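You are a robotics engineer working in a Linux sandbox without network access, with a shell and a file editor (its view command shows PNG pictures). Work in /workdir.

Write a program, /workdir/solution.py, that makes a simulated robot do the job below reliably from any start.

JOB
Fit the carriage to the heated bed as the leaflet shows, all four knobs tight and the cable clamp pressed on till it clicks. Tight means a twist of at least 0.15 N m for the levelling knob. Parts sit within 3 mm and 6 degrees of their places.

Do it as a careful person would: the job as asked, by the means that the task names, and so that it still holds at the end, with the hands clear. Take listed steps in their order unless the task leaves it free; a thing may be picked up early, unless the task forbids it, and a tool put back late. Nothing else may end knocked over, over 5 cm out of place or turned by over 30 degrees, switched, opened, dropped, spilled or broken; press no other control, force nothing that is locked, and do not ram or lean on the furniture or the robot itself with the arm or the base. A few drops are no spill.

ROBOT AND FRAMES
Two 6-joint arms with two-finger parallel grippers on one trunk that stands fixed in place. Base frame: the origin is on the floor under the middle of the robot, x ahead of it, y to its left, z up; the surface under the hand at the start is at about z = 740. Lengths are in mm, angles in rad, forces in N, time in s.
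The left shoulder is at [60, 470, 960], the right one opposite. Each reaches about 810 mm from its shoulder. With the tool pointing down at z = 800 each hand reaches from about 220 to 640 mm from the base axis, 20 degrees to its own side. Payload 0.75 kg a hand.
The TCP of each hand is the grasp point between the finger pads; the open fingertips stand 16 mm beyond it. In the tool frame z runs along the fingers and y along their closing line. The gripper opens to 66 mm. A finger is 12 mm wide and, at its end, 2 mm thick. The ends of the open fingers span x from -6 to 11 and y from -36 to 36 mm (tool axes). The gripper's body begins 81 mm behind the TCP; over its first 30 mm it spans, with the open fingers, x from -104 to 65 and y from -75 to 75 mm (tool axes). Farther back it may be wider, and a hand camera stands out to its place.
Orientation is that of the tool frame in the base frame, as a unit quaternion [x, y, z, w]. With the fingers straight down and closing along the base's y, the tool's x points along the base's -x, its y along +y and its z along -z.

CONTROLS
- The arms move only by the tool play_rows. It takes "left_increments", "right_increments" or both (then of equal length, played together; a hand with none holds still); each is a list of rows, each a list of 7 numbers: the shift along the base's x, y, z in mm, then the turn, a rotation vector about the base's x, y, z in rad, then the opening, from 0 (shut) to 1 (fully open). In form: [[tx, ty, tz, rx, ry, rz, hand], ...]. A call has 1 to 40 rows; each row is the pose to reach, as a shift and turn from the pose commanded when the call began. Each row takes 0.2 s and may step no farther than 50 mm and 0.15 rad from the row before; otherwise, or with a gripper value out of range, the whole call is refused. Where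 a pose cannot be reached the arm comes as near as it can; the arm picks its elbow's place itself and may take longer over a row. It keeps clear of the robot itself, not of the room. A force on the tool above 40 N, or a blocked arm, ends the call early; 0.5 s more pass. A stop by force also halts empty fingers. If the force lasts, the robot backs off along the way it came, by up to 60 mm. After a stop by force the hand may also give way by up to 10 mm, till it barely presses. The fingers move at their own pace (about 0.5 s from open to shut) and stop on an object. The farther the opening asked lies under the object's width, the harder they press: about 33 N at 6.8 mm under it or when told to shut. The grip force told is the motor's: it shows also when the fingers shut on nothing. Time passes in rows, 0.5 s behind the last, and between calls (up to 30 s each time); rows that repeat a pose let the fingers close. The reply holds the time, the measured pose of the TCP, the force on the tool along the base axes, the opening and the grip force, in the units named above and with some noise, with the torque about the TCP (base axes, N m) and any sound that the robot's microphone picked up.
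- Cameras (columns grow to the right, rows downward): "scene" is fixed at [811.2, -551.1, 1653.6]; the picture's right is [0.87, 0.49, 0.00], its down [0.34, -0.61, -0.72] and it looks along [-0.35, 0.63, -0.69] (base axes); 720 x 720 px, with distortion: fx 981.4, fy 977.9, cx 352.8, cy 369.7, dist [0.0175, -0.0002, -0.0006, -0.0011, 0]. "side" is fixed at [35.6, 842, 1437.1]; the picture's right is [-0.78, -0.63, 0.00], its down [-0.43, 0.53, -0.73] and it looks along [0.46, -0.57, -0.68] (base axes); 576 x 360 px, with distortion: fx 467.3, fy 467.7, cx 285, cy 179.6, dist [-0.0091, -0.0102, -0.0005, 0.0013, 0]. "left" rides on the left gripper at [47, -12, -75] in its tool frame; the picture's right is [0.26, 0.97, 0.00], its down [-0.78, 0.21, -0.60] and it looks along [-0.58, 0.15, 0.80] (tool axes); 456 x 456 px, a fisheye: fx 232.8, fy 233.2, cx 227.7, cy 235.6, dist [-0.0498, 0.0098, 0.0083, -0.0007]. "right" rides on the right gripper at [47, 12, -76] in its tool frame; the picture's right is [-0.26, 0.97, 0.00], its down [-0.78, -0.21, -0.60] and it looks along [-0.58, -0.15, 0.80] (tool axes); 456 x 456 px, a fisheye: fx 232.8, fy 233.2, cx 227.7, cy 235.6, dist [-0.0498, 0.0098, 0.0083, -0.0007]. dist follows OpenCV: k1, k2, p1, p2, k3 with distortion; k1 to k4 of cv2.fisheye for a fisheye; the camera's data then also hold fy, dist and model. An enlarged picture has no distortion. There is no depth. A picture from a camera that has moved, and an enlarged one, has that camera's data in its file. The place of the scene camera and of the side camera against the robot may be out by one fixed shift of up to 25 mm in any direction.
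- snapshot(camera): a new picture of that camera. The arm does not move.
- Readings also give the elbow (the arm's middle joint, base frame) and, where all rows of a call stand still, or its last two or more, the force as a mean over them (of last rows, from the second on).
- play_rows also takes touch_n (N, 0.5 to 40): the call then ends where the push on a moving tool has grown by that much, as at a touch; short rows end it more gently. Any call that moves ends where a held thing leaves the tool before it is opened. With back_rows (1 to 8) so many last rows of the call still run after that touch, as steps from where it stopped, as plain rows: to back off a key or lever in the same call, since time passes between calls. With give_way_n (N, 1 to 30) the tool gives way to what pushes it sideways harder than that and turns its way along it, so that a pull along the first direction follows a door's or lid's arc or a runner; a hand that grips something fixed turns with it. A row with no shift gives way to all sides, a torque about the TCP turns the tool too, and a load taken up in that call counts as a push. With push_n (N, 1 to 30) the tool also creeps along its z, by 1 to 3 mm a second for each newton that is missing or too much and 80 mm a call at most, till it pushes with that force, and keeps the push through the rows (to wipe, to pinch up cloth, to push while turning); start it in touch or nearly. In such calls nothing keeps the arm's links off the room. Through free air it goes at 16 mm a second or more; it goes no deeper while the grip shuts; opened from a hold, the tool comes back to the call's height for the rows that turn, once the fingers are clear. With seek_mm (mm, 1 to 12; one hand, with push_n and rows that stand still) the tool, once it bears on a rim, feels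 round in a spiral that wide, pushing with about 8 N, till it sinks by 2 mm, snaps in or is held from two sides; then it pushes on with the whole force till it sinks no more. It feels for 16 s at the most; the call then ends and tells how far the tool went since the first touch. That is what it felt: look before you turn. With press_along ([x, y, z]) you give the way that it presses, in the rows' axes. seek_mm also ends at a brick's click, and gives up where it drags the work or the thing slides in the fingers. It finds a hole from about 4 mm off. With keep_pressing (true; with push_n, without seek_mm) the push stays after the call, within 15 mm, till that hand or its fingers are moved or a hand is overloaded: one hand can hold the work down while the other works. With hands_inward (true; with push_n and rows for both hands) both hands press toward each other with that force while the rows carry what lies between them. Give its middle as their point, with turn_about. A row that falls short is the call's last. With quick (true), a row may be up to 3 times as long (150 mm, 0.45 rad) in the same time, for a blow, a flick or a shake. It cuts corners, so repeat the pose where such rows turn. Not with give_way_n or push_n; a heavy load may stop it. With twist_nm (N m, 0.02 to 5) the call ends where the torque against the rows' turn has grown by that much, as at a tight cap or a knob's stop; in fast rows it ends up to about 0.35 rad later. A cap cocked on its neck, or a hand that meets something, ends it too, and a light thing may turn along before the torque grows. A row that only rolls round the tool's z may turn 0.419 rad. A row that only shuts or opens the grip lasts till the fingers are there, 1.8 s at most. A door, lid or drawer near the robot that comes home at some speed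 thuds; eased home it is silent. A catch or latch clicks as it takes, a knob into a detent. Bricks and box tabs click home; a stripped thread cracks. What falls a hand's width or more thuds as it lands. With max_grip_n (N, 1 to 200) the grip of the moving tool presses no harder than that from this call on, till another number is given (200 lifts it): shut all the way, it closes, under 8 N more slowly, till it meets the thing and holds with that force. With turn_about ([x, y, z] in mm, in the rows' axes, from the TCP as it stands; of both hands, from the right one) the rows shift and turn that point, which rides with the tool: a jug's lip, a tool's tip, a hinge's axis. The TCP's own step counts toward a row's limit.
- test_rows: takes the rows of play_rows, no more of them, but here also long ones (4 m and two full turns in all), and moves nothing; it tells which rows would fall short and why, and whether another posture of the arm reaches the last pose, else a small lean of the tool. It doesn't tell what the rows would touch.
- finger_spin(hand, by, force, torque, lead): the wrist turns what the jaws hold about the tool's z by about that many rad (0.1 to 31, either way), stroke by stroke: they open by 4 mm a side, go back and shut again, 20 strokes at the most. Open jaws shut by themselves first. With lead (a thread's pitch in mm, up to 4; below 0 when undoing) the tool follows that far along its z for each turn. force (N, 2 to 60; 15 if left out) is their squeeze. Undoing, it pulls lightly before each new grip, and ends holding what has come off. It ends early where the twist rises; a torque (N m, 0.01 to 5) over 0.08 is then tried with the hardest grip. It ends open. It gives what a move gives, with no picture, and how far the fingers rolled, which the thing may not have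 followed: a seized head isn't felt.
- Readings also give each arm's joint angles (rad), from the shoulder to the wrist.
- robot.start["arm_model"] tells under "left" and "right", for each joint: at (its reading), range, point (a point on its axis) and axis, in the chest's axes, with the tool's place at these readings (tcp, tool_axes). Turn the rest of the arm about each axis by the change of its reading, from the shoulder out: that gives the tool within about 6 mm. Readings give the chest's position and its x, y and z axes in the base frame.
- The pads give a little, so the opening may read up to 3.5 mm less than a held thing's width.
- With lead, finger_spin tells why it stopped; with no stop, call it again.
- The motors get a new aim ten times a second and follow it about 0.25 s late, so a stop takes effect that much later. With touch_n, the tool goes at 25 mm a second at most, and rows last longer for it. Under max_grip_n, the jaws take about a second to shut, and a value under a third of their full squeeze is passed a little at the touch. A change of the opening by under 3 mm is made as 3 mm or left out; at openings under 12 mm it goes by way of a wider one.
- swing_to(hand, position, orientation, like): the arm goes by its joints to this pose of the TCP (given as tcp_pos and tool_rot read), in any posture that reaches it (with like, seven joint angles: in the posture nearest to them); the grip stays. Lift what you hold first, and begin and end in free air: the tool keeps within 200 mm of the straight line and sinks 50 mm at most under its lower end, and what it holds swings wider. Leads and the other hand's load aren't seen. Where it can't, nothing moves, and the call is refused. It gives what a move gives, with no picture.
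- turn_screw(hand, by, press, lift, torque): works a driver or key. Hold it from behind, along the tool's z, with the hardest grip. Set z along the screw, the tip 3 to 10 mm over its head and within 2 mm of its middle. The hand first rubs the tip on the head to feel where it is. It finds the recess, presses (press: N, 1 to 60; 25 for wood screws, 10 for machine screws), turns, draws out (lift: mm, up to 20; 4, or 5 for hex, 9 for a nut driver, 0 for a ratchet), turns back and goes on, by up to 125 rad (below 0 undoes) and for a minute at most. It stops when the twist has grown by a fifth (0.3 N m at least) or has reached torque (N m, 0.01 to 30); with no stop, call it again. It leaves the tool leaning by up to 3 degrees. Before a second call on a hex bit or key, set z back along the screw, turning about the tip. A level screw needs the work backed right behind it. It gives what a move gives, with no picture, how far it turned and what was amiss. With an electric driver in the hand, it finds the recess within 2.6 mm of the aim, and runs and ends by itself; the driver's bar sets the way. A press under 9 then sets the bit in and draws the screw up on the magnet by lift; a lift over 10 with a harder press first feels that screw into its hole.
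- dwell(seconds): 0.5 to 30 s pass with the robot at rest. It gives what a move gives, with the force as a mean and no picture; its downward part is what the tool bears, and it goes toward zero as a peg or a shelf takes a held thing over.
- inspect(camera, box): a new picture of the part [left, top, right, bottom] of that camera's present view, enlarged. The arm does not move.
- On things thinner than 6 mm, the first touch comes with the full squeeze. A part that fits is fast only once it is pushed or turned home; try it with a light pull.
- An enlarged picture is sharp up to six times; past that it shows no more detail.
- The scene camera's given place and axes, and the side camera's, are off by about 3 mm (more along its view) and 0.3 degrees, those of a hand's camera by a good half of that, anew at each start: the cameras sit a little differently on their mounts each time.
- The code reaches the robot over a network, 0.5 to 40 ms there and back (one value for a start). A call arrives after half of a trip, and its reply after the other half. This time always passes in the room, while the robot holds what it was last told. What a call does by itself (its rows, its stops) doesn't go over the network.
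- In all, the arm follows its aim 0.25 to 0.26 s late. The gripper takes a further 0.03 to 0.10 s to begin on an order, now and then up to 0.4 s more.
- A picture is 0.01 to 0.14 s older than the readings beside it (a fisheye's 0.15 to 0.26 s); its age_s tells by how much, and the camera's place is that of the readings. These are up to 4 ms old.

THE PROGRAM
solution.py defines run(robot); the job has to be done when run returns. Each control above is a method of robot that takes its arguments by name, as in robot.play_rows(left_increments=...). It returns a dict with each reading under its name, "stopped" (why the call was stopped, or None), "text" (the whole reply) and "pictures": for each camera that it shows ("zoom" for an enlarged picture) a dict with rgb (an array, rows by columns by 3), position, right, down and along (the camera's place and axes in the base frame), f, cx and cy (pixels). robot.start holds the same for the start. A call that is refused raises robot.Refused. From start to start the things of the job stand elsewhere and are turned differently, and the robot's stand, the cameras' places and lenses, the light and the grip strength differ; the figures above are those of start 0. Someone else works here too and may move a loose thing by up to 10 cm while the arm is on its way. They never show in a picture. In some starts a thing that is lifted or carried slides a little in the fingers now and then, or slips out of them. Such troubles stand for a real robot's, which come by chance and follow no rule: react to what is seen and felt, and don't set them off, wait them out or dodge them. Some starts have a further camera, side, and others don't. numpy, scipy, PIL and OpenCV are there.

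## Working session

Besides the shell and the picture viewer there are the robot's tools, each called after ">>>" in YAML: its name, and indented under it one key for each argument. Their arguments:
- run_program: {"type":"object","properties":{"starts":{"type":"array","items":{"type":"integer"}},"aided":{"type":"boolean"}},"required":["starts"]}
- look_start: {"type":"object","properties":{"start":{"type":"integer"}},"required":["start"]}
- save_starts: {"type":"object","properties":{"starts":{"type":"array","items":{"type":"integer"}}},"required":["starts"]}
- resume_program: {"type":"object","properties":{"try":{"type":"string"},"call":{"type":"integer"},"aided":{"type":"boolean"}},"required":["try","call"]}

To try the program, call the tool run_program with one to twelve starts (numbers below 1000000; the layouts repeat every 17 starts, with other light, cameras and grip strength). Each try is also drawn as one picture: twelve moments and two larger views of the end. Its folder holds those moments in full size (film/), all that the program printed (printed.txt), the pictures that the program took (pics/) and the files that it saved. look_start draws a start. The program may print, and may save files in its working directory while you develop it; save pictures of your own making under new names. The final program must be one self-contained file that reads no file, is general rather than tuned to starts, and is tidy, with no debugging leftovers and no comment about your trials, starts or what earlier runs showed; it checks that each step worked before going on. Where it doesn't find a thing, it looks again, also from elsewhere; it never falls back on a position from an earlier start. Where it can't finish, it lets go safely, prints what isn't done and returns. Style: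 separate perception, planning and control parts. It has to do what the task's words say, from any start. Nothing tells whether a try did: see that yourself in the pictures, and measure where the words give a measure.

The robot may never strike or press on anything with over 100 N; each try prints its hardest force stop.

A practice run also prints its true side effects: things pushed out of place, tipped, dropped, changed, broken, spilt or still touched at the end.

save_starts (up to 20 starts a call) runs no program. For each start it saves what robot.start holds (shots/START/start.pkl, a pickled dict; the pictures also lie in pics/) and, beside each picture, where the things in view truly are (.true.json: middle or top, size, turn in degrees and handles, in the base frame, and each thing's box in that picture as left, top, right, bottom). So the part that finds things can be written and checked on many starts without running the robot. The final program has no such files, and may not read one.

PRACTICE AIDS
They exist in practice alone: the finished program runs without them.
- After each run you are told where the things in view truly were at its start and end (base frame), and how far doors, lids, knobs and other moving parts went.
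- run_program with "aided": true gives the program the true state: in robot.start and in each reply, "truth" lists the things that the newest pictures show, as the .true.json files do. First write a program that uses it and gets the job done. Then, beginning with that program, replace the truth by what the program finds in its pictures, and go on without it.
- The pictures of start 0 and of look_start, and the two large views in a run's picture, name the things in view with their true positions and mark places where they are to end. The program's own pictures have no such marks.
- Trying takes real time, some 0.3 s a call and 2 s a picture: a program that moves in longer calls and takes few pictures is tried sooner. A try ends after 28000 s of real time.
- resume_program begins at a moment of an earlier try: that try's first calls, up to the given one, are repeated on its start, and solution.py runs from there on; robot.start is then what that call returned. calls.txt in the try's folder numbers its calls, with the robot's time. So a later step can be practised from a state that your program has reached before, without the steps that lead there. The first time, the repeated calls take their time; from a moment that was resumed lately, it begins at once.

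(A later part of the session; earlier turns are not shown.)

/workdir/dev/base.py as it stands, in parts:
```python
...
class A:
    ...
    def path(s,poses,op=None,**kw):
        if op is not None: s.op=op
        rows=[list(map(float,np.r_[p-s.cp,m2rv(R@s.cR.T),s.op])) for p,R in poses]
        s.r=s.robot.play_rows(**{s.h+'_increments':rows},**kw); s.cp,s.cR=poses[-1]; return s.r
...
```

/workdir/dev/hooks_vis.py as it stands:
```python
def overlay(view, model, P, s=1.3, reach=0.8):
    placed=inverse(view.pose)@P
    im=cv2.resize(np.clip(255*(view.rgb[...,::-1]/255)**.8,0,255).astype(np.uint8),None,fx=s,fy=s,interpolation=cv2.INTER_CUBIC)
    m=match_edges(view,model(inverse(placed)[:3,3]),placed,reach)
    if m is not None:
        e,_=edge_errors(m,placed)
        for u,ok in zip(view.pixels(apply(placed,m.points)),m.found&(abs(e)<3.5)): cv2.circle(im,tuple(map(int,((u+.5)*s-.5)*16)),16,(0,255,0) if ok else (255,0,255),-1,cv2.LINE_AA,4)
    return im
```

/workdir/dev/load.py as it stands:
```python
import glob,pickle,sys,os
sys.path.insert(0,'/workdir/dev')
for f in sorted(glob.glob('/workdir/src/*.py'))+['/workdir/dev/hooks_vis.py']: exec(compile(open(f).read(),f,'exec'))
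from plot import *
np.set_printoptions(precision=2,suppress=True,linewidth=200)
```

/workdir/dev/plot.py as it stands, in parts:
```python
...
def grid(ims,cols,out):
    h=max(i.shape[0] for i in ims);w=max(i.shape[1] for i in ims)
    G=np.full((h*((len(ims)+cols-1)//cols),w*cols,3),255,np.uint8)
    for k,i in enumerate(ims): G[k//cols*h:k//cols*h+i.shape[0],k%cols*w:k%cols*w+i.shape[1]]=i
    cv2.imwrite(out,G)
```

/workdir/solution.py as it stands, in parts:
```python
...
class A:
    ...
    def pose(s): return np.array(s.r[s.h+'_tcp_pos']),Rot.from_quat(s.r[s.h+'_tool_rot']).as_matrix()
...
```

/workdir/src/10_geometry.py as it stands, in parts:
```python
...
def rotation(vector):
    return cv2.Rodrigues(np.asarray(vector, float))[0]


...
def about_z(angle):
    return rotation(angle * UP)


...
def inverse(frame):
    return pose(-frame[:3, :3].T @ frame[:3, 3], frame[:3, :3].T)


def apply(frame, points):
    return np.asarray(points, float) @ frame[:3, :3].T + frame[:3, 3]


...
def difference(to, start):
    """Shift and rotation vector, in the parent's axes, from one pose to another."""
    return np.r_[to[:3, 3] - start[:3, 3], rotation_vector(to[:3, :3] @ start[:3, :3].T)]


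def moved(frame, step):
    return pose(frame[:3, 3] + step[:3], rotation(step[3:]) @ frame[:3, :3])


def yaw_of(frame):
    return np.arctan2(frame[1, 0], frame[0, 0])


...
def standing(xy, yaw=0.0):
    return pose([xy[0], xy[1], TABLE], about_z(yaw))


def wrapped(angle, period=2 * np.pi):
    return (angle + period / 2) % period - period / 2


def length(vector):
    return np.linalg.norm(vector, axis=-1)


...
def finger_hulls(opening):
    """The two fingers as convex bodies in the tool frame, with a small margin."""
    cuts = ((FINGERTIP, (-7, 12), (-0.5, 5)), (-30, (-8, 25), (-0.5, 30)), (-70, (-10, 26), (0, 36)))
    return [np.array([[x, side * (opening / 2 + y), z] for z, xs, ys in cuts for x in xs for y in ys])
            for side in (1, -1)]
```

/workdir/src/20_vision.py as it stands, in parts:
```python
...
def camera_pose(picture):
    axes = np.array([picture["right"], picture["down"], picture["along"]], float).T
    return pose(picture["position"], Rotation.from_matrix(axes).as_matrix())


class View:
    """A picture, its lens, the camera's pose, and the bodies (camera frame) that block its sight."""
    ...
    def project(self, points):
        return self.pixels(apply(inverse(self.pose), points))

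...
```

View /workdir/v/a.png

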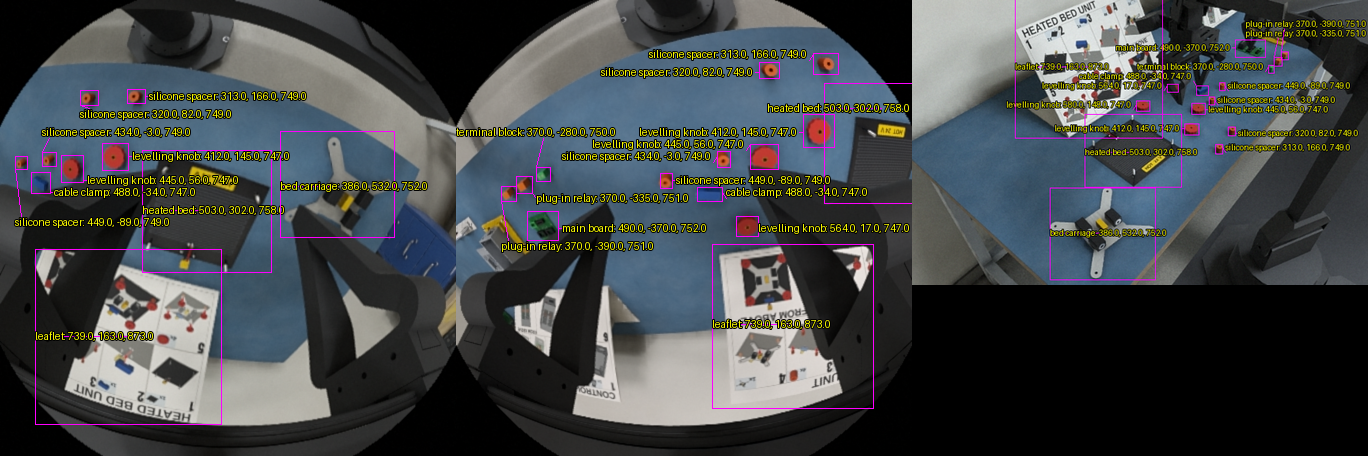

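```bash
cd /workdir && python3 - <<'E'
import pickle,cv2,numpy as np,json
ims=[]
for s in range(17):
    d=pickle.load(open(f'shots/{s}/start.pkl','rb'))
    im=d['pictures']['right']['rgb'][20:290,:,::-1].copy(); cv2.putText(im,str(s),(5,20),0,.7,(255,255,255),2); ims.append(im)
    T={}
    for f in ('scene','left','right'):
        for t in json.load(open(f'shots/{s}/pics/000_{f}.true.json'))['things']: T[(t['name'],tuple(t['centre']))]=t
    out=[]
    for (n,c),t in T.items():
        if n in('silicone spacer','levelling knob','cable clamp'):
            dl=np.hypot(c[0]-60,c[1]-470); dr=np.hypot(c[0]-60,c[1]+470)
            if dl>585: out.append('%s L%.0f R%.0f'%(n.split()[1][:2],dl,dr))
    print(s,d['left_tcp_pos'],d['right_tcp_pos'],out)
import sys; sys.path.insert(0,'dev')
from plot import grid
grid(ims,4,'v/a.png')
print({k:v for k,v in d.items() if k not in('pictures',)})
E
```

```text
0 [342.4, 306.2, 1002.1] [352.0, -32.2, 974.6] ['sp L603 R598', 'sp L681 R545', 'cl L661 R611', 'kn L612 R808', 'kn L678 R701']
1 [401.9, 402.2, 1004.7] [289.4, -19.1, 1042.8] ['sp L616 R577', 'sp L599 R508', 'cl L706 R648', 'kn L623 R808']
2 [353.2, 322.1, 1012.9] [344.9, -78.1, 967.7] ['sp L668 R568', 'cl L714 R651', 'kn L602 R715']
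3 [438.7, 306.9, 1025.0] [286.0, -48.3, 1041.2] ['sp L638 R493', 'cl L687 R552', 'kn L587 R759', 'kn L674 R723']
4 [437.2, 328.9, 982.5] [284.6, -55.5, 1040.9] ['sp L609 R528', 'cl L636 R603', 'kn L633 R692']
5 [402.9, 375.3, 1027.2] [288.5, -23.3, 1049.8] ['sp L589 R574', 'cl L642 R574', 'kn L586 R882']
6 [403.2, 323.0, 1028.5] [345.8, -75.6, 1013.0] ['cl L686 R572', 'kn L641 R775', 'kn L634 R671']
7 [377.3, 305.4, 1005.5] [338.1, -103.8, 991.6] ['sp L637 R579', 'cl L701 R647', 'kn L613 R755', 'kn L619 R661']
8 [350.2, 228.7, 1076.9] [352.5, -30.6, 968.6] ['cl L714 R610', 'kn L630 R791', 'kn L644 R678']
9 [370.2, 364.5, 977.6] [353.3, -12.4, 965.0] ['sp L605 R581', 'cl L633 R675', 'kn L615 R771']
10 [354.3, 222.3, 1075.1] [351.7, -42.3, 1017.7] ['cl L668 R641', 'kn L674 R768']
11 [353.4, 223.2, 1010.2] [288.6, -27.8, 1053.3] ['sp L594 R693', 'sp L585 R596', 'cl L744 R679', 'kn L655 R836', 'kn L605 R767']
12 [428.3, 347.5, 1051.3] [287.8, -35.3, 1073.0] ['sp L628 R505', 'cl L602 R569']
13 [450.7, 337.1, 1038.2] [289.3, -19.8, 1069.2] ['sp L640 R551', 'cl L608 R683', 'kn L649 R768']
14 [391.5, 244.6, 1047.5] [351.8, -38.1, 996.5] ['cl L703 R628', 'kn L660 R673']
15 [370.2, 302.5, 1054.7] [289.6, -7.6, 1051.1] ['sp L610 R591', 'cl L689 R647', 'kn L585 R834', 'kn L611 R688']
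16 [369.3, 264.0, 985.7] [350.7, -48.2, 990.3] ['sp L638 R572', 'cl L589 R671', 'kn L599 R756', 'kn L651 R797']
{'stopped': None, 'text': 'clock: 0.0\nleft_tcp_pos: [369.3, 264.0, 985.7]\nleft_tool_rot: [0.001, 1.0, 0.003, -0.004]\nleft_ft_force: [0.4, 0.2, -1.3]\nleft_ft_torque: [-0.01, -0.05, 0.03]\nleft_grip_width: 66.1\nleft_grasp_force: 0.0\nleft_joint angles: [0.588, 0.075, 0.0, 1.728, 0.0, 1.349, 0.585]\nleft_elbow: [128.0, 425.0, 1255.1]\nright_tcp_pos: [350.7, -48.2, 990.3]\nright_tool_rot: [-0.001, 1.0, -0.005, -0.004]\nright_ft_force: [0.3, 1.3, 1.7]\nright_ft_torque: [-0.06, 0.02, 0.02]\nright_grip_width: 66.1\nright_grasp_force: 0.1\nright_joint angles: [0.967, 0.586, 0.0, 0.941, 0.002, 1.628, 0.963]\nright_elbow: [181.8, -293.1, 1176.9]\nchest position: [-0.0, 0.0, 960.1]\nchest axes: [[1.0, 0.0, 0.0], [0.0, 1.0, 0.0], [0.0, 0.0, 1.0]]', 'clock': 0.0, 'left_tcp_pos': [369.3, 264.0, 985.7], 'left_tool_rot': [0.001, 1.0, 0.003, -0.004], 'left_ft_force': [0.4, 0.2, -1.3], 'left_ft_torque': [-0.01, -0.05, 0.03], 'left_grip_width': 66.1, 'left_grasp_force': 0.0, 'left_joint angles': [0.588, 0.075, 0.0, 1.728, 0.0, 1.349, 0.585], 'left_elbow': [128.0, 425.0, 1255.1], 'right_tcp_pos': [350.7, -48.2, 990.3], 'right_tool_rot': [-0.001, 1.0, -0.005, -0.004], 'right_ft_force': [0.3, 1.3, 1.7], 'right_ft_torque': [-0.06, 0.02, 0.02], 'right_grip_width': 66.1, 'right_grasp_force': 0.1, 'right_joint angles': [0.967, 0.586, 0.0, 0.941, 0.002, 1.628, 0.963], 'right_elbow': [181.8, -293.1, 1176.9], 'chest position': [-0.0, 0.0, 960.1], 'chest axes': [[1.0, 0.0, 0.0], [0.0, 1.0, 0.0], [0.0, 0.0, 1.0]], 'arm_model': {'left': {'at': [0.58765, 0.07557, 0.0, 1.72823, -0.00017, 1.34879, 0.58538], 'range': [[-3.05433, 3.05433], [-1.81514, 1.22173], [0.0, 0.0], [0.03491, 3.10669],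 [-3.05433, 3.05433], [-1.8326, 2.19911], [-3.05433, 3.05433]], 'point': [[60.0, 470.0, -48.0], [60.0, 470.0, 0.0], [60.0, 470.0, 0.0], [128.3, 424.5, 294.7], [290.2, 316.6, 248.5], [371.2, 262.7, 225.4], [370.2, 263.3, 120.6]], 'axis': [[0.0, 0.0, -1.0], [0.5544, 0.8322, 0.0], [0.0, 0.0, 0.0], [0.5544, 0.8322, 0.0], [-0.8097, 0.5395, 0.2309], [0.5545, 0.8322, 0.0002], [0.0091, -0.0063, 0.9999]], 'slides': [False, False, False, False, False, False, False], 'tcp': [369.4, 263.9, 25.6], 'tool_axes': [[-1.0, 0.0016, 0.0083], [0.0016, 1.0, 0.0063], [-0.0083, 0.0063, -0.9999]]}, 'right': {'at': [0.96691, 0.58661, 0.0, 0.94108, 0.00157, 1.62874, 0.96412], 'range': [[-3.05433, 3.05433], [-1.81514, 1.22173], [0.0, 0.0], [0.03491, 3.10669], [-3.05433, 3.05433], [-1.8326, 2.19911], [-3.05433, 3.05433]], 'point': [[60.0, -470.0, -48.0], [60.0, -470.0, 0.0], [60.0, -470.0, 0.0], [182.5, -292.5, 216.9], [295.9, -128.0, 225.5], [352.7, -45.8, 229.9], [351.7, -47.0, 125.1]], 'axis': [[0.0, 0.0, 1.0], [-0.8231, 0.5679, 0.0], [0.0, 0.0, 0.0], [-0.8231, 0.5679, 0.0], [0.5674, 0.8223, 0.0432], [-0.8231, 0.5678, 0.0017], [-0.0097, -0.0111, -0.9999]], 'slides': [False, False, False, False, False, False, False], 'tcp': [350.8, -48.0, 30.1], 'tool_axes': [[-1.0, -0.002, 0.0089], [-0.0021, 0.9999, -0.0111], [-0.0089, -0.0111, -0.9999]]}}}
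```

View /workdir/v/a.png

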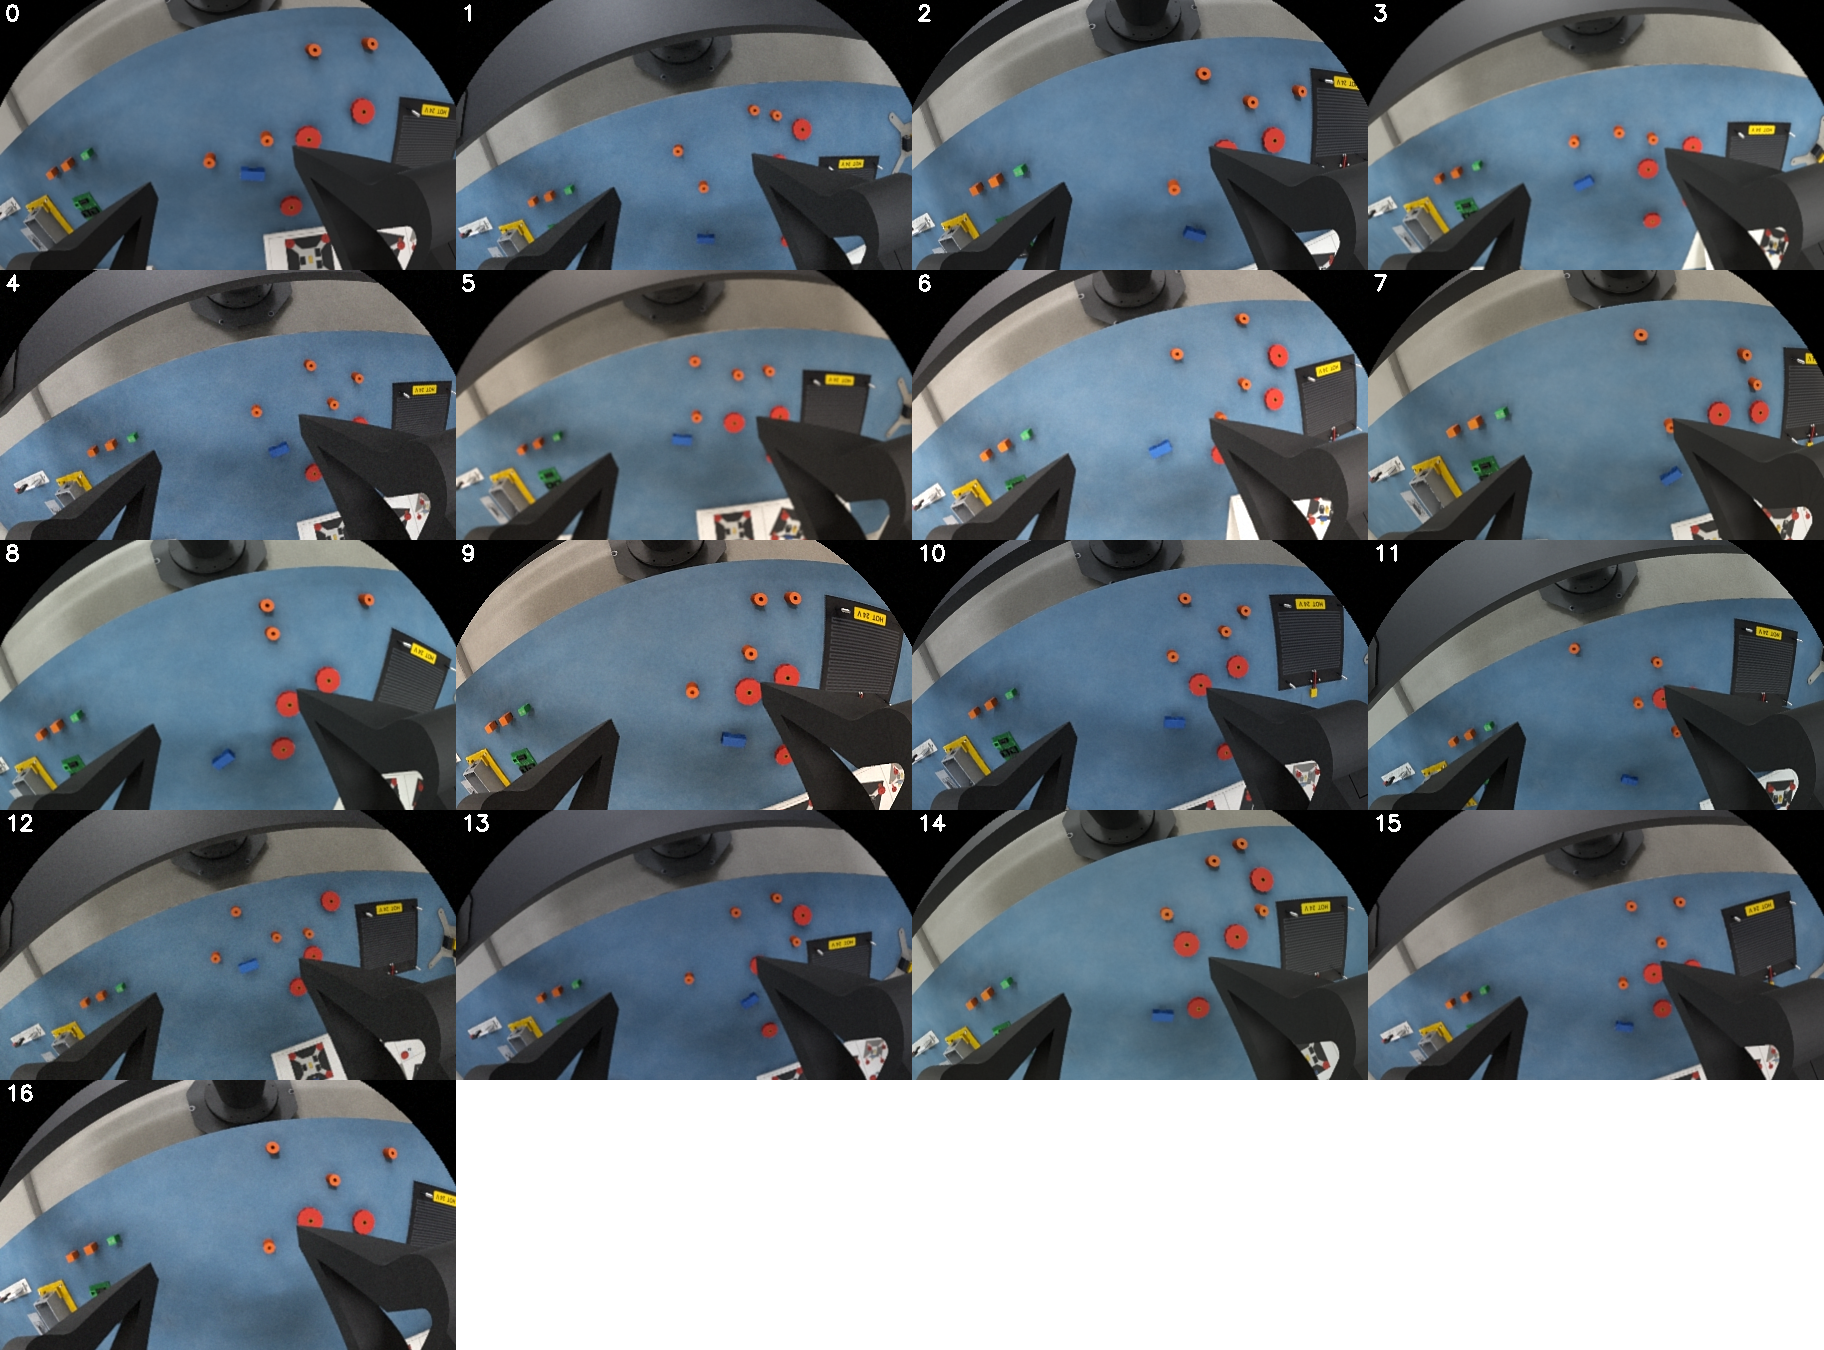

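```bash
cd /workdir && df -h . | tail -1 && du -sh runs && cat runs/007_start1/calls.txt | head -8 && ls runs/007_start1/pics | head -8 && cat runs/007_start1/pics/003_left.json 2>/dev/null | head -50
cat > src/40_kinematics.py <<'E'
# =============================================================================
# Planning: the arm's joints and their calibration
# =============================================================================

JOINTS = [0, 1, 3, 4, 5, 6]
LIMIT_MARGINS = np.array([0.1, 0.1, 0.4, 1.6, 0.1, 0.15])
LEVER = np.array([1.0, 1.0, 1.0, 200.0, 200.0, 200.0])


class Chain:
    """One arm's six joints, as the robot describes them."""

    def __init__(self, model, chest):
        axes = np.array(model["axis"])[JOINTS] @ chest[:3, :3].T
        self.axes = axes / length(axes)[:, None]
        self.points = apply(chest, np.array(model["point"])[JOINTS])
        self.home = np.array(model["at"])[JOINTS]
        self.limits = np.array(model["range"])[JOINTS]
        self.tool = chest @ pose(model["tcp"], Rotation.from_matrix(np.array(model["tool_axes"]).T).as_matrix())

    def links(self, joints):
        """How each link has moved from the described posture."""
        links = [np.eye(4)]
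        for axis, point, angle in zip(self.axes, self.points, joints - self.home):
            turn = rotation(axis * angle)
            links.append(links[-1] @ pose(point - turn @ point, turn))
        return np.array(links[1:])

    def forward(self, joints):
        return self.links(joints)[-1] @ self.tool

    def slopes(self, joints):
        """The tool's pose, and its shift and turn by each joint."""
        links = self.links(joints)
        tool = links[-1] @ self.tool
        axes = np.einsum("nij,nj->ni", links[:, :3, :3], self.axes)
        points = np.einsum("nij,nj->ni", links[:, :3, :3], self.points) + links[:, :3, 3]
        return tool, np.c_[np.cross(axes, tool[:3, 3] - points), axes].T

    def solve(self, target, joints):
        """The joints that come nearest to `target`, starting from `joints`."""
        for _ in range(25):
            tool, slopes = self.slopes(joints)
            error, slopes = difference(target, tool) * LEVER, slopes * LEVER[:, None]
            if np.abs(error).max() < 0.003:
                break
            step = np.linalg.solve(slopes.T @ slopes + 4 * np.eye(6), slopes.T @ error)
            joints = joints + step * min(1.0, 0.5 / np.abs(step).max())
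        return joints

    def posture(self, target):
        """Joints for `target`, elbow up and well inside their limits, or None."""
        shoulder = self.points[1]
        wrist = target[:3, 3] - target[:3, 2] * length(self.tool[:3, 3] - self.points[4]) - shoulder
        if length(wrist) > length(self.points[2] - shoulder) + length(self.points[4] - self.points[2]):
            return None
        seed = np.array([np.arctan2(wrist[1], wrist[0]) * self.axes[0, 2], 0.5, 1.2, 0.0, 1.2, 0.0])
        tool, slopes = self.slopes(seed)
        seed[5] = difference(target, tool)[3:] @ slopes[3:, 5]
        joints = self.solve(target, seed)
        joints[5] = wrapped(joints[5])
        inside = np.minimum(joints - self.limits[:, 0], self.limits[:, 1] - joints) > LIMIT_MARGINS
        return joints if inside.all() and length(difference(target, self.forward(joints)) * LEVER) < 0.1 else None


Sight = namedtuple("Sight", "joints placed spread")


def whitener(sight):
    """Weights for the error of a pose in the camera frame, allowing for the arm's own play."""
    swing = np.eye(6)
    swing[:3, 3:] = np.cross(np.eye(3), sight.placed[:3, 3]).T
    play = swing @ np.diag([0.5] * 3 + [0.0025] * 3) ** 2 @ swing.T
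    return np.linalg.inv(np.linalg.cholesky(sight.spread + play))


class Calibration:
    """What the motors do not tell: the joints' zero errors and the camera's true seat."""

    SPREADS = np.array([0.04] * 6 + [1.5] * 3 + [0.003] * 3)

    def __init__(self, chain, mount):
        self.chain, self.given_mount = chain, mount
        self.errors = np.zeros(12)

    @property
    def offsets(self):
        return self.errors[:6]

    @property
    def mount(self):
        return moved(self.given_mount, self.errors[6:])

    def tool(self, joints):
        return self.chain.forward(joints + self.offsets)

    def camera(self, joints):
        return self.tool(joints) @ self.mount

    def adjust(self, sights, bed, doubt):
        """Fit the errors to sights of the bed, which lies flat within `doubt` mm of `bed`.

        Returns the bed's pose and each sight's misfit in sigmas.
        """
        weights = [whitener(sight) for sight in sights]
        spreads = np.r_[self.SPREADS, doubt, doubt, 1.0, doubt / 200]

        def lying(values):
            return moved(standing(bed[:2, 3], yaw_of(bed)), np.r_[values[12:15], 0, 0, values[15]])

        def misfits(scaled):
            self.errors = (scaled * spreads)[:12]
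            flat = lying(scaled * spreads)
            return np.array([weight @ difference(sight.placed, inverse(self.camera(sight.joints)) @ flat)
                             for sight, weight in zip(sights, weights)])

        start = np.r_[self.errors, np.zeros(4)] / spreads
        best = least_squares(lambda scaled: np.r_[misfits(scaled).ravel(), scaled], start,
                             loss="soft_l1", f_scale=2.0, diff_step=1e-4, ftol=1e-4).x
        return lying(best * spreads), length(misfits(best))


E
cat > src/60_arm.py <<'E'
# =============================================================================
# Control: one arm
# =============================================================================

# A joint rests off its command by its sag, give or take its friction (rad).
SAG = np.array([0, -8, -13, 0, 0, 0]) * 1e-3
FRICTION = np.array([5, 20, 9, 7, 7, 7]) * 1e-3


class Trouble(Exception):
    """A step did not work; it may be tried again."""


class Arm:
    """An arm that is steered by where its tool truly is."""

    def __init__(self, robot, side):
        self.robot, self.side = robot, side
        start = robot.start
        chest = pose(start["chest position"], np.array(start["chest axes"], float).T)
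        self.chain = Chain(start["arm_model"][side], chest)
        self._read(start)
        self.aim = self.chain.forward(self.joints)
        self.opening = FULL_OPENING
        self.calibration = Calibration(self.chain, inverse(self.aim) @ camera_pose(start["pictures"][side]))

    # Readings

    def _read(self, reply):
        """Take in a reply; the tool's finer reading refines the rounded joint angles."""
        self.reply = reply
        self.width = reply[self.side + "_grip_width"]
        joints = np.array(reply[self.side + "_joint angles"])[JOINTS]
        told = pose(reply[self.side + "_tcp_pos"], Rotation.from_quat(reply[self.side + "_tool_rot"]).as_matrix())
        tool, slopes = self.chain.slopes(joints)
        sigmas = np.array([0.05] * 3 + [6e-4] * 3 + [3e-4] * 6)
        self.joints = joints + np.linalg.lstsq(np.vstack([slopes, np.eye(6)]) / sigmas[:, None],
                                               np.r_[difference(told, tool), np.zeros(6)] / sigmas, rcond=None)[0]

    @property
    def tool(self):
        return self.calibration.tool(self.joints)

    @property
    def lag(self):
        return self.chain.solve(self.aim, self.joints) - self.joints

    def posture(self, target):
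        joints = self.chain.posture(target)
        return None if joints is None else joints - self.calibration.offsets

    # Pictures

    def _view(self, picture, bodies):
        told = camera_pose(picture) @ inverse(self.calibration.given_mount)
        self.joints = self.chain.solve(told, self.joints)
        camera = self.calibration.camera(self.joints)
        fingers = [apply(self.tool, hull) for hull in finger_hulls(self.width)]
        return View(picture, camera, [apply(inverse(camera), hull) for hull in fingers + list(bodies)])

    def look(self, bodies=()):
        """The hand camera's whole view; `bodies` are known to stand in its way."""
        return self._view(self.robot.snapshot(camera=self.side)["pictures"][self.side], bodies)

    def look_closely(self, view, points, bodies=()):
        """An enlargement of the part of `view` that holds `points`."""
        pixels = np.clip(view.project(points), 0, view.size)
        half = np.clip(np.ptp(pixels, axis=0).max() / 2, 38, 150)
        middle = np.clip((pixels.min(0) + pixels.max(0)) / 2, half, view.size - half)
        box = [int(value) for value in np.r_[middle - half, middle + half]]
        return self._view(self.robot.inspect(camera=self.side, box=box)["pictures"]["zoom"], bodies)

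    # Motion

    def play(self, aims, **options):
        """Command poses, in the motors' own terms."""
        for first in range(0, len(aims), 40):
            rows = [[*map(float, difference(aim, self.aim)), float(self.opening / FULL_OPENING)]
                    for aim in aims[first:first + 40]]
            self._read(self.robot.play_rows(**{self.side + "_increments": rows}, **options))
            self.aim = aims[first:first + 40][-1]
            if self.reply["stopped"] or "out of reach" in self.reply["text"]:
                self.forget_aim()
                return False
        return True

    def forget_aim(self):
        """After a call that set its own aim, assume the usual lag."""
        self.aim = self.chain.forward(self.joints + SAG)

    def move(self, target, speed=150.0):
        """Go straight to `target` through free air, starting and stopping gently."""
        start, end = self.joints, self.posture(target)
        if end is None:
            raise Trouble("a place is out of reach")
        lag = self.lag
        way = np.clip((end - start) / 0.01, -1, 1)
        end_lag = lag + np.abs(way) * (SAG + 0.7 * FRICTION * np.sign(way) - lag)
        first, last = self.chain.forward(start), self.chain.forward(end)
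        turn = np.abs(end - start) @ [1, 0.4, 0.4, 1, 0.4, 1]
        count = int(1.6 * max(length(difference(last, first)[:3]) / (0.2 * speed), turn / 0.13)) + 2
        aims, joints = [], start
        for share in (1 - np.cos(np.linspace(0, np.pi, count + 1)[1:])) / 2:
            waypoint = self.chain.forward(start + share * (end - start))
            waypoint[:3, 3] = first[:3, 3] + share * (last[:3, 3] - first[:3, 3])
            joints = self.chain.solve(waypoint, joints)
            aims.append(self.chain.forward(joints + lag + np.sqrt(share) * (end_lag - lag)))
        if not self.play(aims + aims[-1:]):
            raise Trouble("the arm was stopped on its way")
        self.aim = self.chain.forward(self.joints + np.clip(self.lag, SAG - 1.5 * FRICTION, SAG + 1.5 * FRICTION))

    def nudge(self, step, rows=1, **options):
        """Shift and turn the aim by `step`."""
        step = np.r_[step, np.zeros(6 - len(step))]
        rows = max(rows, int(length(step[:3]) / 45) + 1, int(length(step[3:]) / 0.14) + 1)
        return self.play([moved(self.aim, step * (row + 1) / rows) for row in range(rows)], **options)

    def settle(self, target, across=0.5, upright=1.5, turn=0.01, tries=12):
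        """Correct the aim until the tool rests within these tolerances of `target`."""
        for _ in range(tries):
            error = difference(target, self.tool)
            if length(error[:2]) < across and abs(error[2]) < upright and length(error[3:]) < turn:
                return True
            if not self.nudge(np.clip(error * [0.8, 0.8, 0.8, 0.4, 0.4, 0.6], -8, 8)):
                raise Trouble("the arm met something")
        return False

    def set_opening(self, opening, **options):
        self.opening = float(np.clip(opening, 0, FULL_OPENING))
        self.play([self.aim] * 2, **options)


E
cat > dev/hooks_rec.py <<'E'


import pickle, time, traceback
np.set_printoptions(precision=2,suppress=True,linewidth=200)
class Rec:
    def __init__(s,robot):
        s.robot=robot; s.start=robot.start; s.Refused=robot.Refused; s.log=[]; s.truth=robot.start.get('truth'); s.keep('start',{},robot.start)
    def keep(s,n,k,r):
        r=dict(r); r['pictures']={c:dict(p,rgb=cv2.imencode('.png',p['rgb'])[1].tobytes()) for c,p in r.get('pictures',{}).items() if c in('left','right','zoom') or n!='start'}
        s.log.append((n,k,r))
    def __getattr__(s,n):
        def f(**k):
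            r=getattr(s.robot,n)(**k); s.keep(n,k,r)
            if r.get('truth'): s.truth=r['truth']
            return r
        return f
    def note(s,name,**k): s.log.append(('note',name,k))
    def save(s): pickle.dump(s.log,open('log.pkl','wb'))
def truth_pose(t):
    P=pose(t['centre'],about_z(np.radians(t['yaw']))); P[2,3]=t['foot_top_z'][0]
    return P@pose([0,-13,0]) if t['name']=='heated bed' else P
def run(robot0):
    robot=Rec(robot0)
    try: experiment(robot)
    except Exception: traceback.print_exc(file=__import__('sys').stdout)
    finally: robot.save()
E
cat > build.sh <<'E'
#!/bin/sh
# build.sh            -> final solution;  build.sh a.py b.py -> with dev files appended
cd /workdir && cat src/*.py "$@" > solution.py && python3 -m py_compile solution.py && rm -rf __pycache__ && wc -l solution.py
E
chmod +x build.sh
cat >> dev/hooks_vis.py <<'E'

def load_log(d):
    L=pickle.load(open(glob.glob('/workdir/runs/'+d+'*/log.pkl')[0] if not os.path.exists('/workdir/runs/'+d+'/log.pkl') else '/workdir/runs/'+d+'/log.pkl','rb'))
    for n,k,r in L:
        for p in r.get('pictures',{}).values():
            if isinstance(p['rgb'],bytes): p['rgb']=cv2.imdecode(np.frombuffer(p['rgb'],np.uint8),1)
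    return L
def truth_pose(t):
    P=pose(t['centre'],about_z(np.radians(t['yaw']))); P[2,3]=t['foot_top_z'][0]
    return P@pose([0,-13,0]) if t['name']=='heated bed' else P
def show(view,s=1.0):
    return cv2.resize(np.clip(255*(view.rgb[...,::-1]/255)**.8,0,255).astype(np.uint8),None,fx=s,fy=s,interpolation=cv2.INTER_CUBIC)
class Replay:
    """feeds logged replies to an Arm"""
    def __init__(s,L): s.start=L[0][2]
def replay_views(L):
    arms={h:Arm(Replay(L),h) for h in('left','right')}
    for n,k,r in L[1:]:
        if n=='note': continue
        if 'left_tcp_pos' in r:
            for a in arms.values(): a._read(r)
        if n in('snapshot','inspect') and k['camera'] in arms:
            yield arms[k['camera']],list(r['pictures'].values())[0],r
E
cat > dev/t10.py <<'E'
from load import *
import time
L=load_log('007_start1'); a=Arm(Replay(L),'left')
t=time.time(); n=0
for x in range(280,700,40):
    print(x,''.join('x' if a.posture(pose([x,y,765],about_z(0)@TOOL_DOWN)) is not None else '.' for y in range(-200,700,20))); n+=45
print((time.time()-t)/n)
print(''.join('x' if a.posture(pose([450,200,800],about_z(y)@TOOL_DOWN)) is not None else '.' for y in np.radians(range(-180,180,5))))
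a=Arm(Replay(L),'right')
print(''.join('x' if a.posture(pose([450,-200,800],about_z(y)@TOOL_DOWN)) is not None else '.' for y in np.radians(range(-180,180,5))))
E
cd dev && python3 t10.py
```

```text
/dev/vda        252G  1.9G   80G   3% /
378M	runs
1 4.6 s play_rows
2 5.7 s play_rows
3 8.6 s play_rows
4 8.6 s snapshot
5 11.3 s play_rows
6 11.3 s snapshot
7 13.2 s play_rows
8 13.2 s snapshot
000_left.json
000_left.png
000_right.json
000_right.png
000_scene.json
000_scene.png
000_side.json
000_side.png
280 .......xxxxxxxxxxxxxxxxxxxxxxxxxxxxxxxxxxxxxx
320 ........xxxxxxxxxxxxxxxxxxxxxxxxxxxxxxxxxxxxx
360 .........xxxxxxxxxxxxxxxxxxxxxxxxxxxxxxxxxxxx
400 ..........xxxxxxxxxxxxxxxxxxxxxxxxxxxxxxxxxxx
440 ............xxxxxxxxxxxxxxxxxxxxxxxxxxxxxxxxx
480 .............xxxxxxxxxxxxxxxxxxxxxxxxxxxxxxxx
520 ................xxxxxxxxxxxxxxxxxxxxxxxxxxxxx
560 ...................xxxxxxxxxxxxxxxxxxxxxxxxxx
600 ......................xxxxxxxxxxxxxxxxxxxxxxx
640 .............................xxxxxxxxxx......
680 .............................................
0.0007889487526633523
xxxxxxxxxxxxxxxxxxxxxxxxxxxxxxxxxxxxxxxxxxxxxxxxxxxxxxxxxxxxxxx.....xxxx
xxxxx.....xxxxxxxxxxxxxxxxxxxxxxxxxxxxxxxxxxxxxxxxxxxxxxxxxxxxxxxxxxxxxx
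```

```bash
cd /workdir/dev && cat > t11.py <<'E'
from load import *
import json
ims=[];S={}
def tints(view):
    logs=np.log(cv2.GaussianBlur(view.rgb,(0,0),1.0)+8)
    f=np.dstack([logs[...,0]-logs[...,1],logs[...,2]-logs[...,1],logs[...,1]])
    m=(f[...,1]-f[...,0]>0.25)&(f[...,2]>np.log(50))
    return f-np.median(f[m],0),np.median(f[m],0)
for s in range(17):
    d=pickle.load(open(f'../shots/{s}/start.pkl','rb'))
    for h in('left','right'):
        p=d['pictures'][h]; v=View(p,camera_pose(p)); f,med=tints(v)
        print(s,h,med,end=' | ' if h=='left' else '\n')
        if h=='left' and s in(0,3,8,14): 
            ims+=[show(v)]+[cv2.applyColorMap(np.clip(128+f[...,i]*k,0,255).astype(np.uint8),cv2.COLORMAP_TURBO) for i,k in enumerate((90,128,128))]
        for t in json.load(open(f'../shots/{s}/pics/000_{h}.true.json'))['things']:
            if 'box' in t and t['name'] in('silicone spacer','levelling knob','cable clamp'):
                l,tp,r,b=t['box']; g=f[max(tp,0):b,max(l,0):r].reshape(-1,3)
                if not len(g): continue
                k=g[:,1]-g[:,0] if t['name']=='cable clamp' else g[:,0]
                S.setdefault(t['name'],[]).append(np.median(g[k>=np.percentile(k,70)],0))
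for n,v in S.items(): print(n,'\n',np.percentile(v,[0,5,15,50,85,100],axis=0).T)
grid(ims,4,'../v/a.png')
E
python3 t11.py
```

```text
0 left [-0.28  0.18  4.63] | 0 right [-0.27  0.19  4.73]
1 left [-0.27  0.2   4.81] | 1 right [-0.29  0.21  4.81]
2 left [-0.27  0.21  4.8 ] | 2 right [-0.28  0.19  4.83]
3 left [-0.24  0.17  4.77] | 3 right [-0.27  0.16  4.93]
4 left [-0.26  0.2   4.65] | 4 right [-0.25  0.19  4.82]
5 left [-0.21  0.11  4.81] | 5 right [-0.21  0.13  4.85]
6 left [-0.23  0.16  5.02] | 6 right [-0.21  0.14  5.06]
7 left [-0.26  0.14  4.87] | 7 right [-0.24  0.13  4.86]
8 left [-0.3   0.19  4.62] | 8 right [-0.3   0.16  4.88]
9 left [-0.25  0.2   4.82] | 9 right [-0.2   0.14  4.85]
10 left [-0.31  0.23  5.04] | 10 right [-0.29  0.21  4.75]
11 left [-0.24  0.13  4.71] | 11 right [-0.32  0.19  4.69]
12 left [-0.26  0.15  4.73] | 12 right [-0.27  0.16  4.72]
13 left [-0.28  0.24  4.57] | 13 right [-0.28  0.23  4.62]
14 left [-0.29  0.14  5.01] | 14 right [-0.27  0.14  4.85]
15 left [-0.26  0.18  4.82] | 15 right [-0.26  0.19  4.73]
16 left [-0.23  0.17  4.77] | 16 right [-0.25  0.18  4.89]
silicone spacer 
 [[ 0.26  0.33  0.76  0.9   0.96  1.06]
 [-0.93 -0.83 -0.76 -0.64 -0.39 -0.11]
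 [-2.86 -2.49 -0.36 -0.26 -0.19 -0.13]]
cable clamp 
 [[-0.32 -0.3  -0.3  -0.26 -0.22 -0.19]
 [ 0.27  0.29  0.31  0.34  0.37  0.38]
 [-0.68 -0.65 -0.56 -0.35 -0.15 -0.04]]
levelling knob 
 [[ 0.96  1.1   1.2   1.29  1.33  1.4 ]
 [-0.35 -0.34 -0.34 -0.33 -0.3  -0.19]
 [-0.82 -0.73 -0.62 -0.54 -0.47 -0.27]]
```

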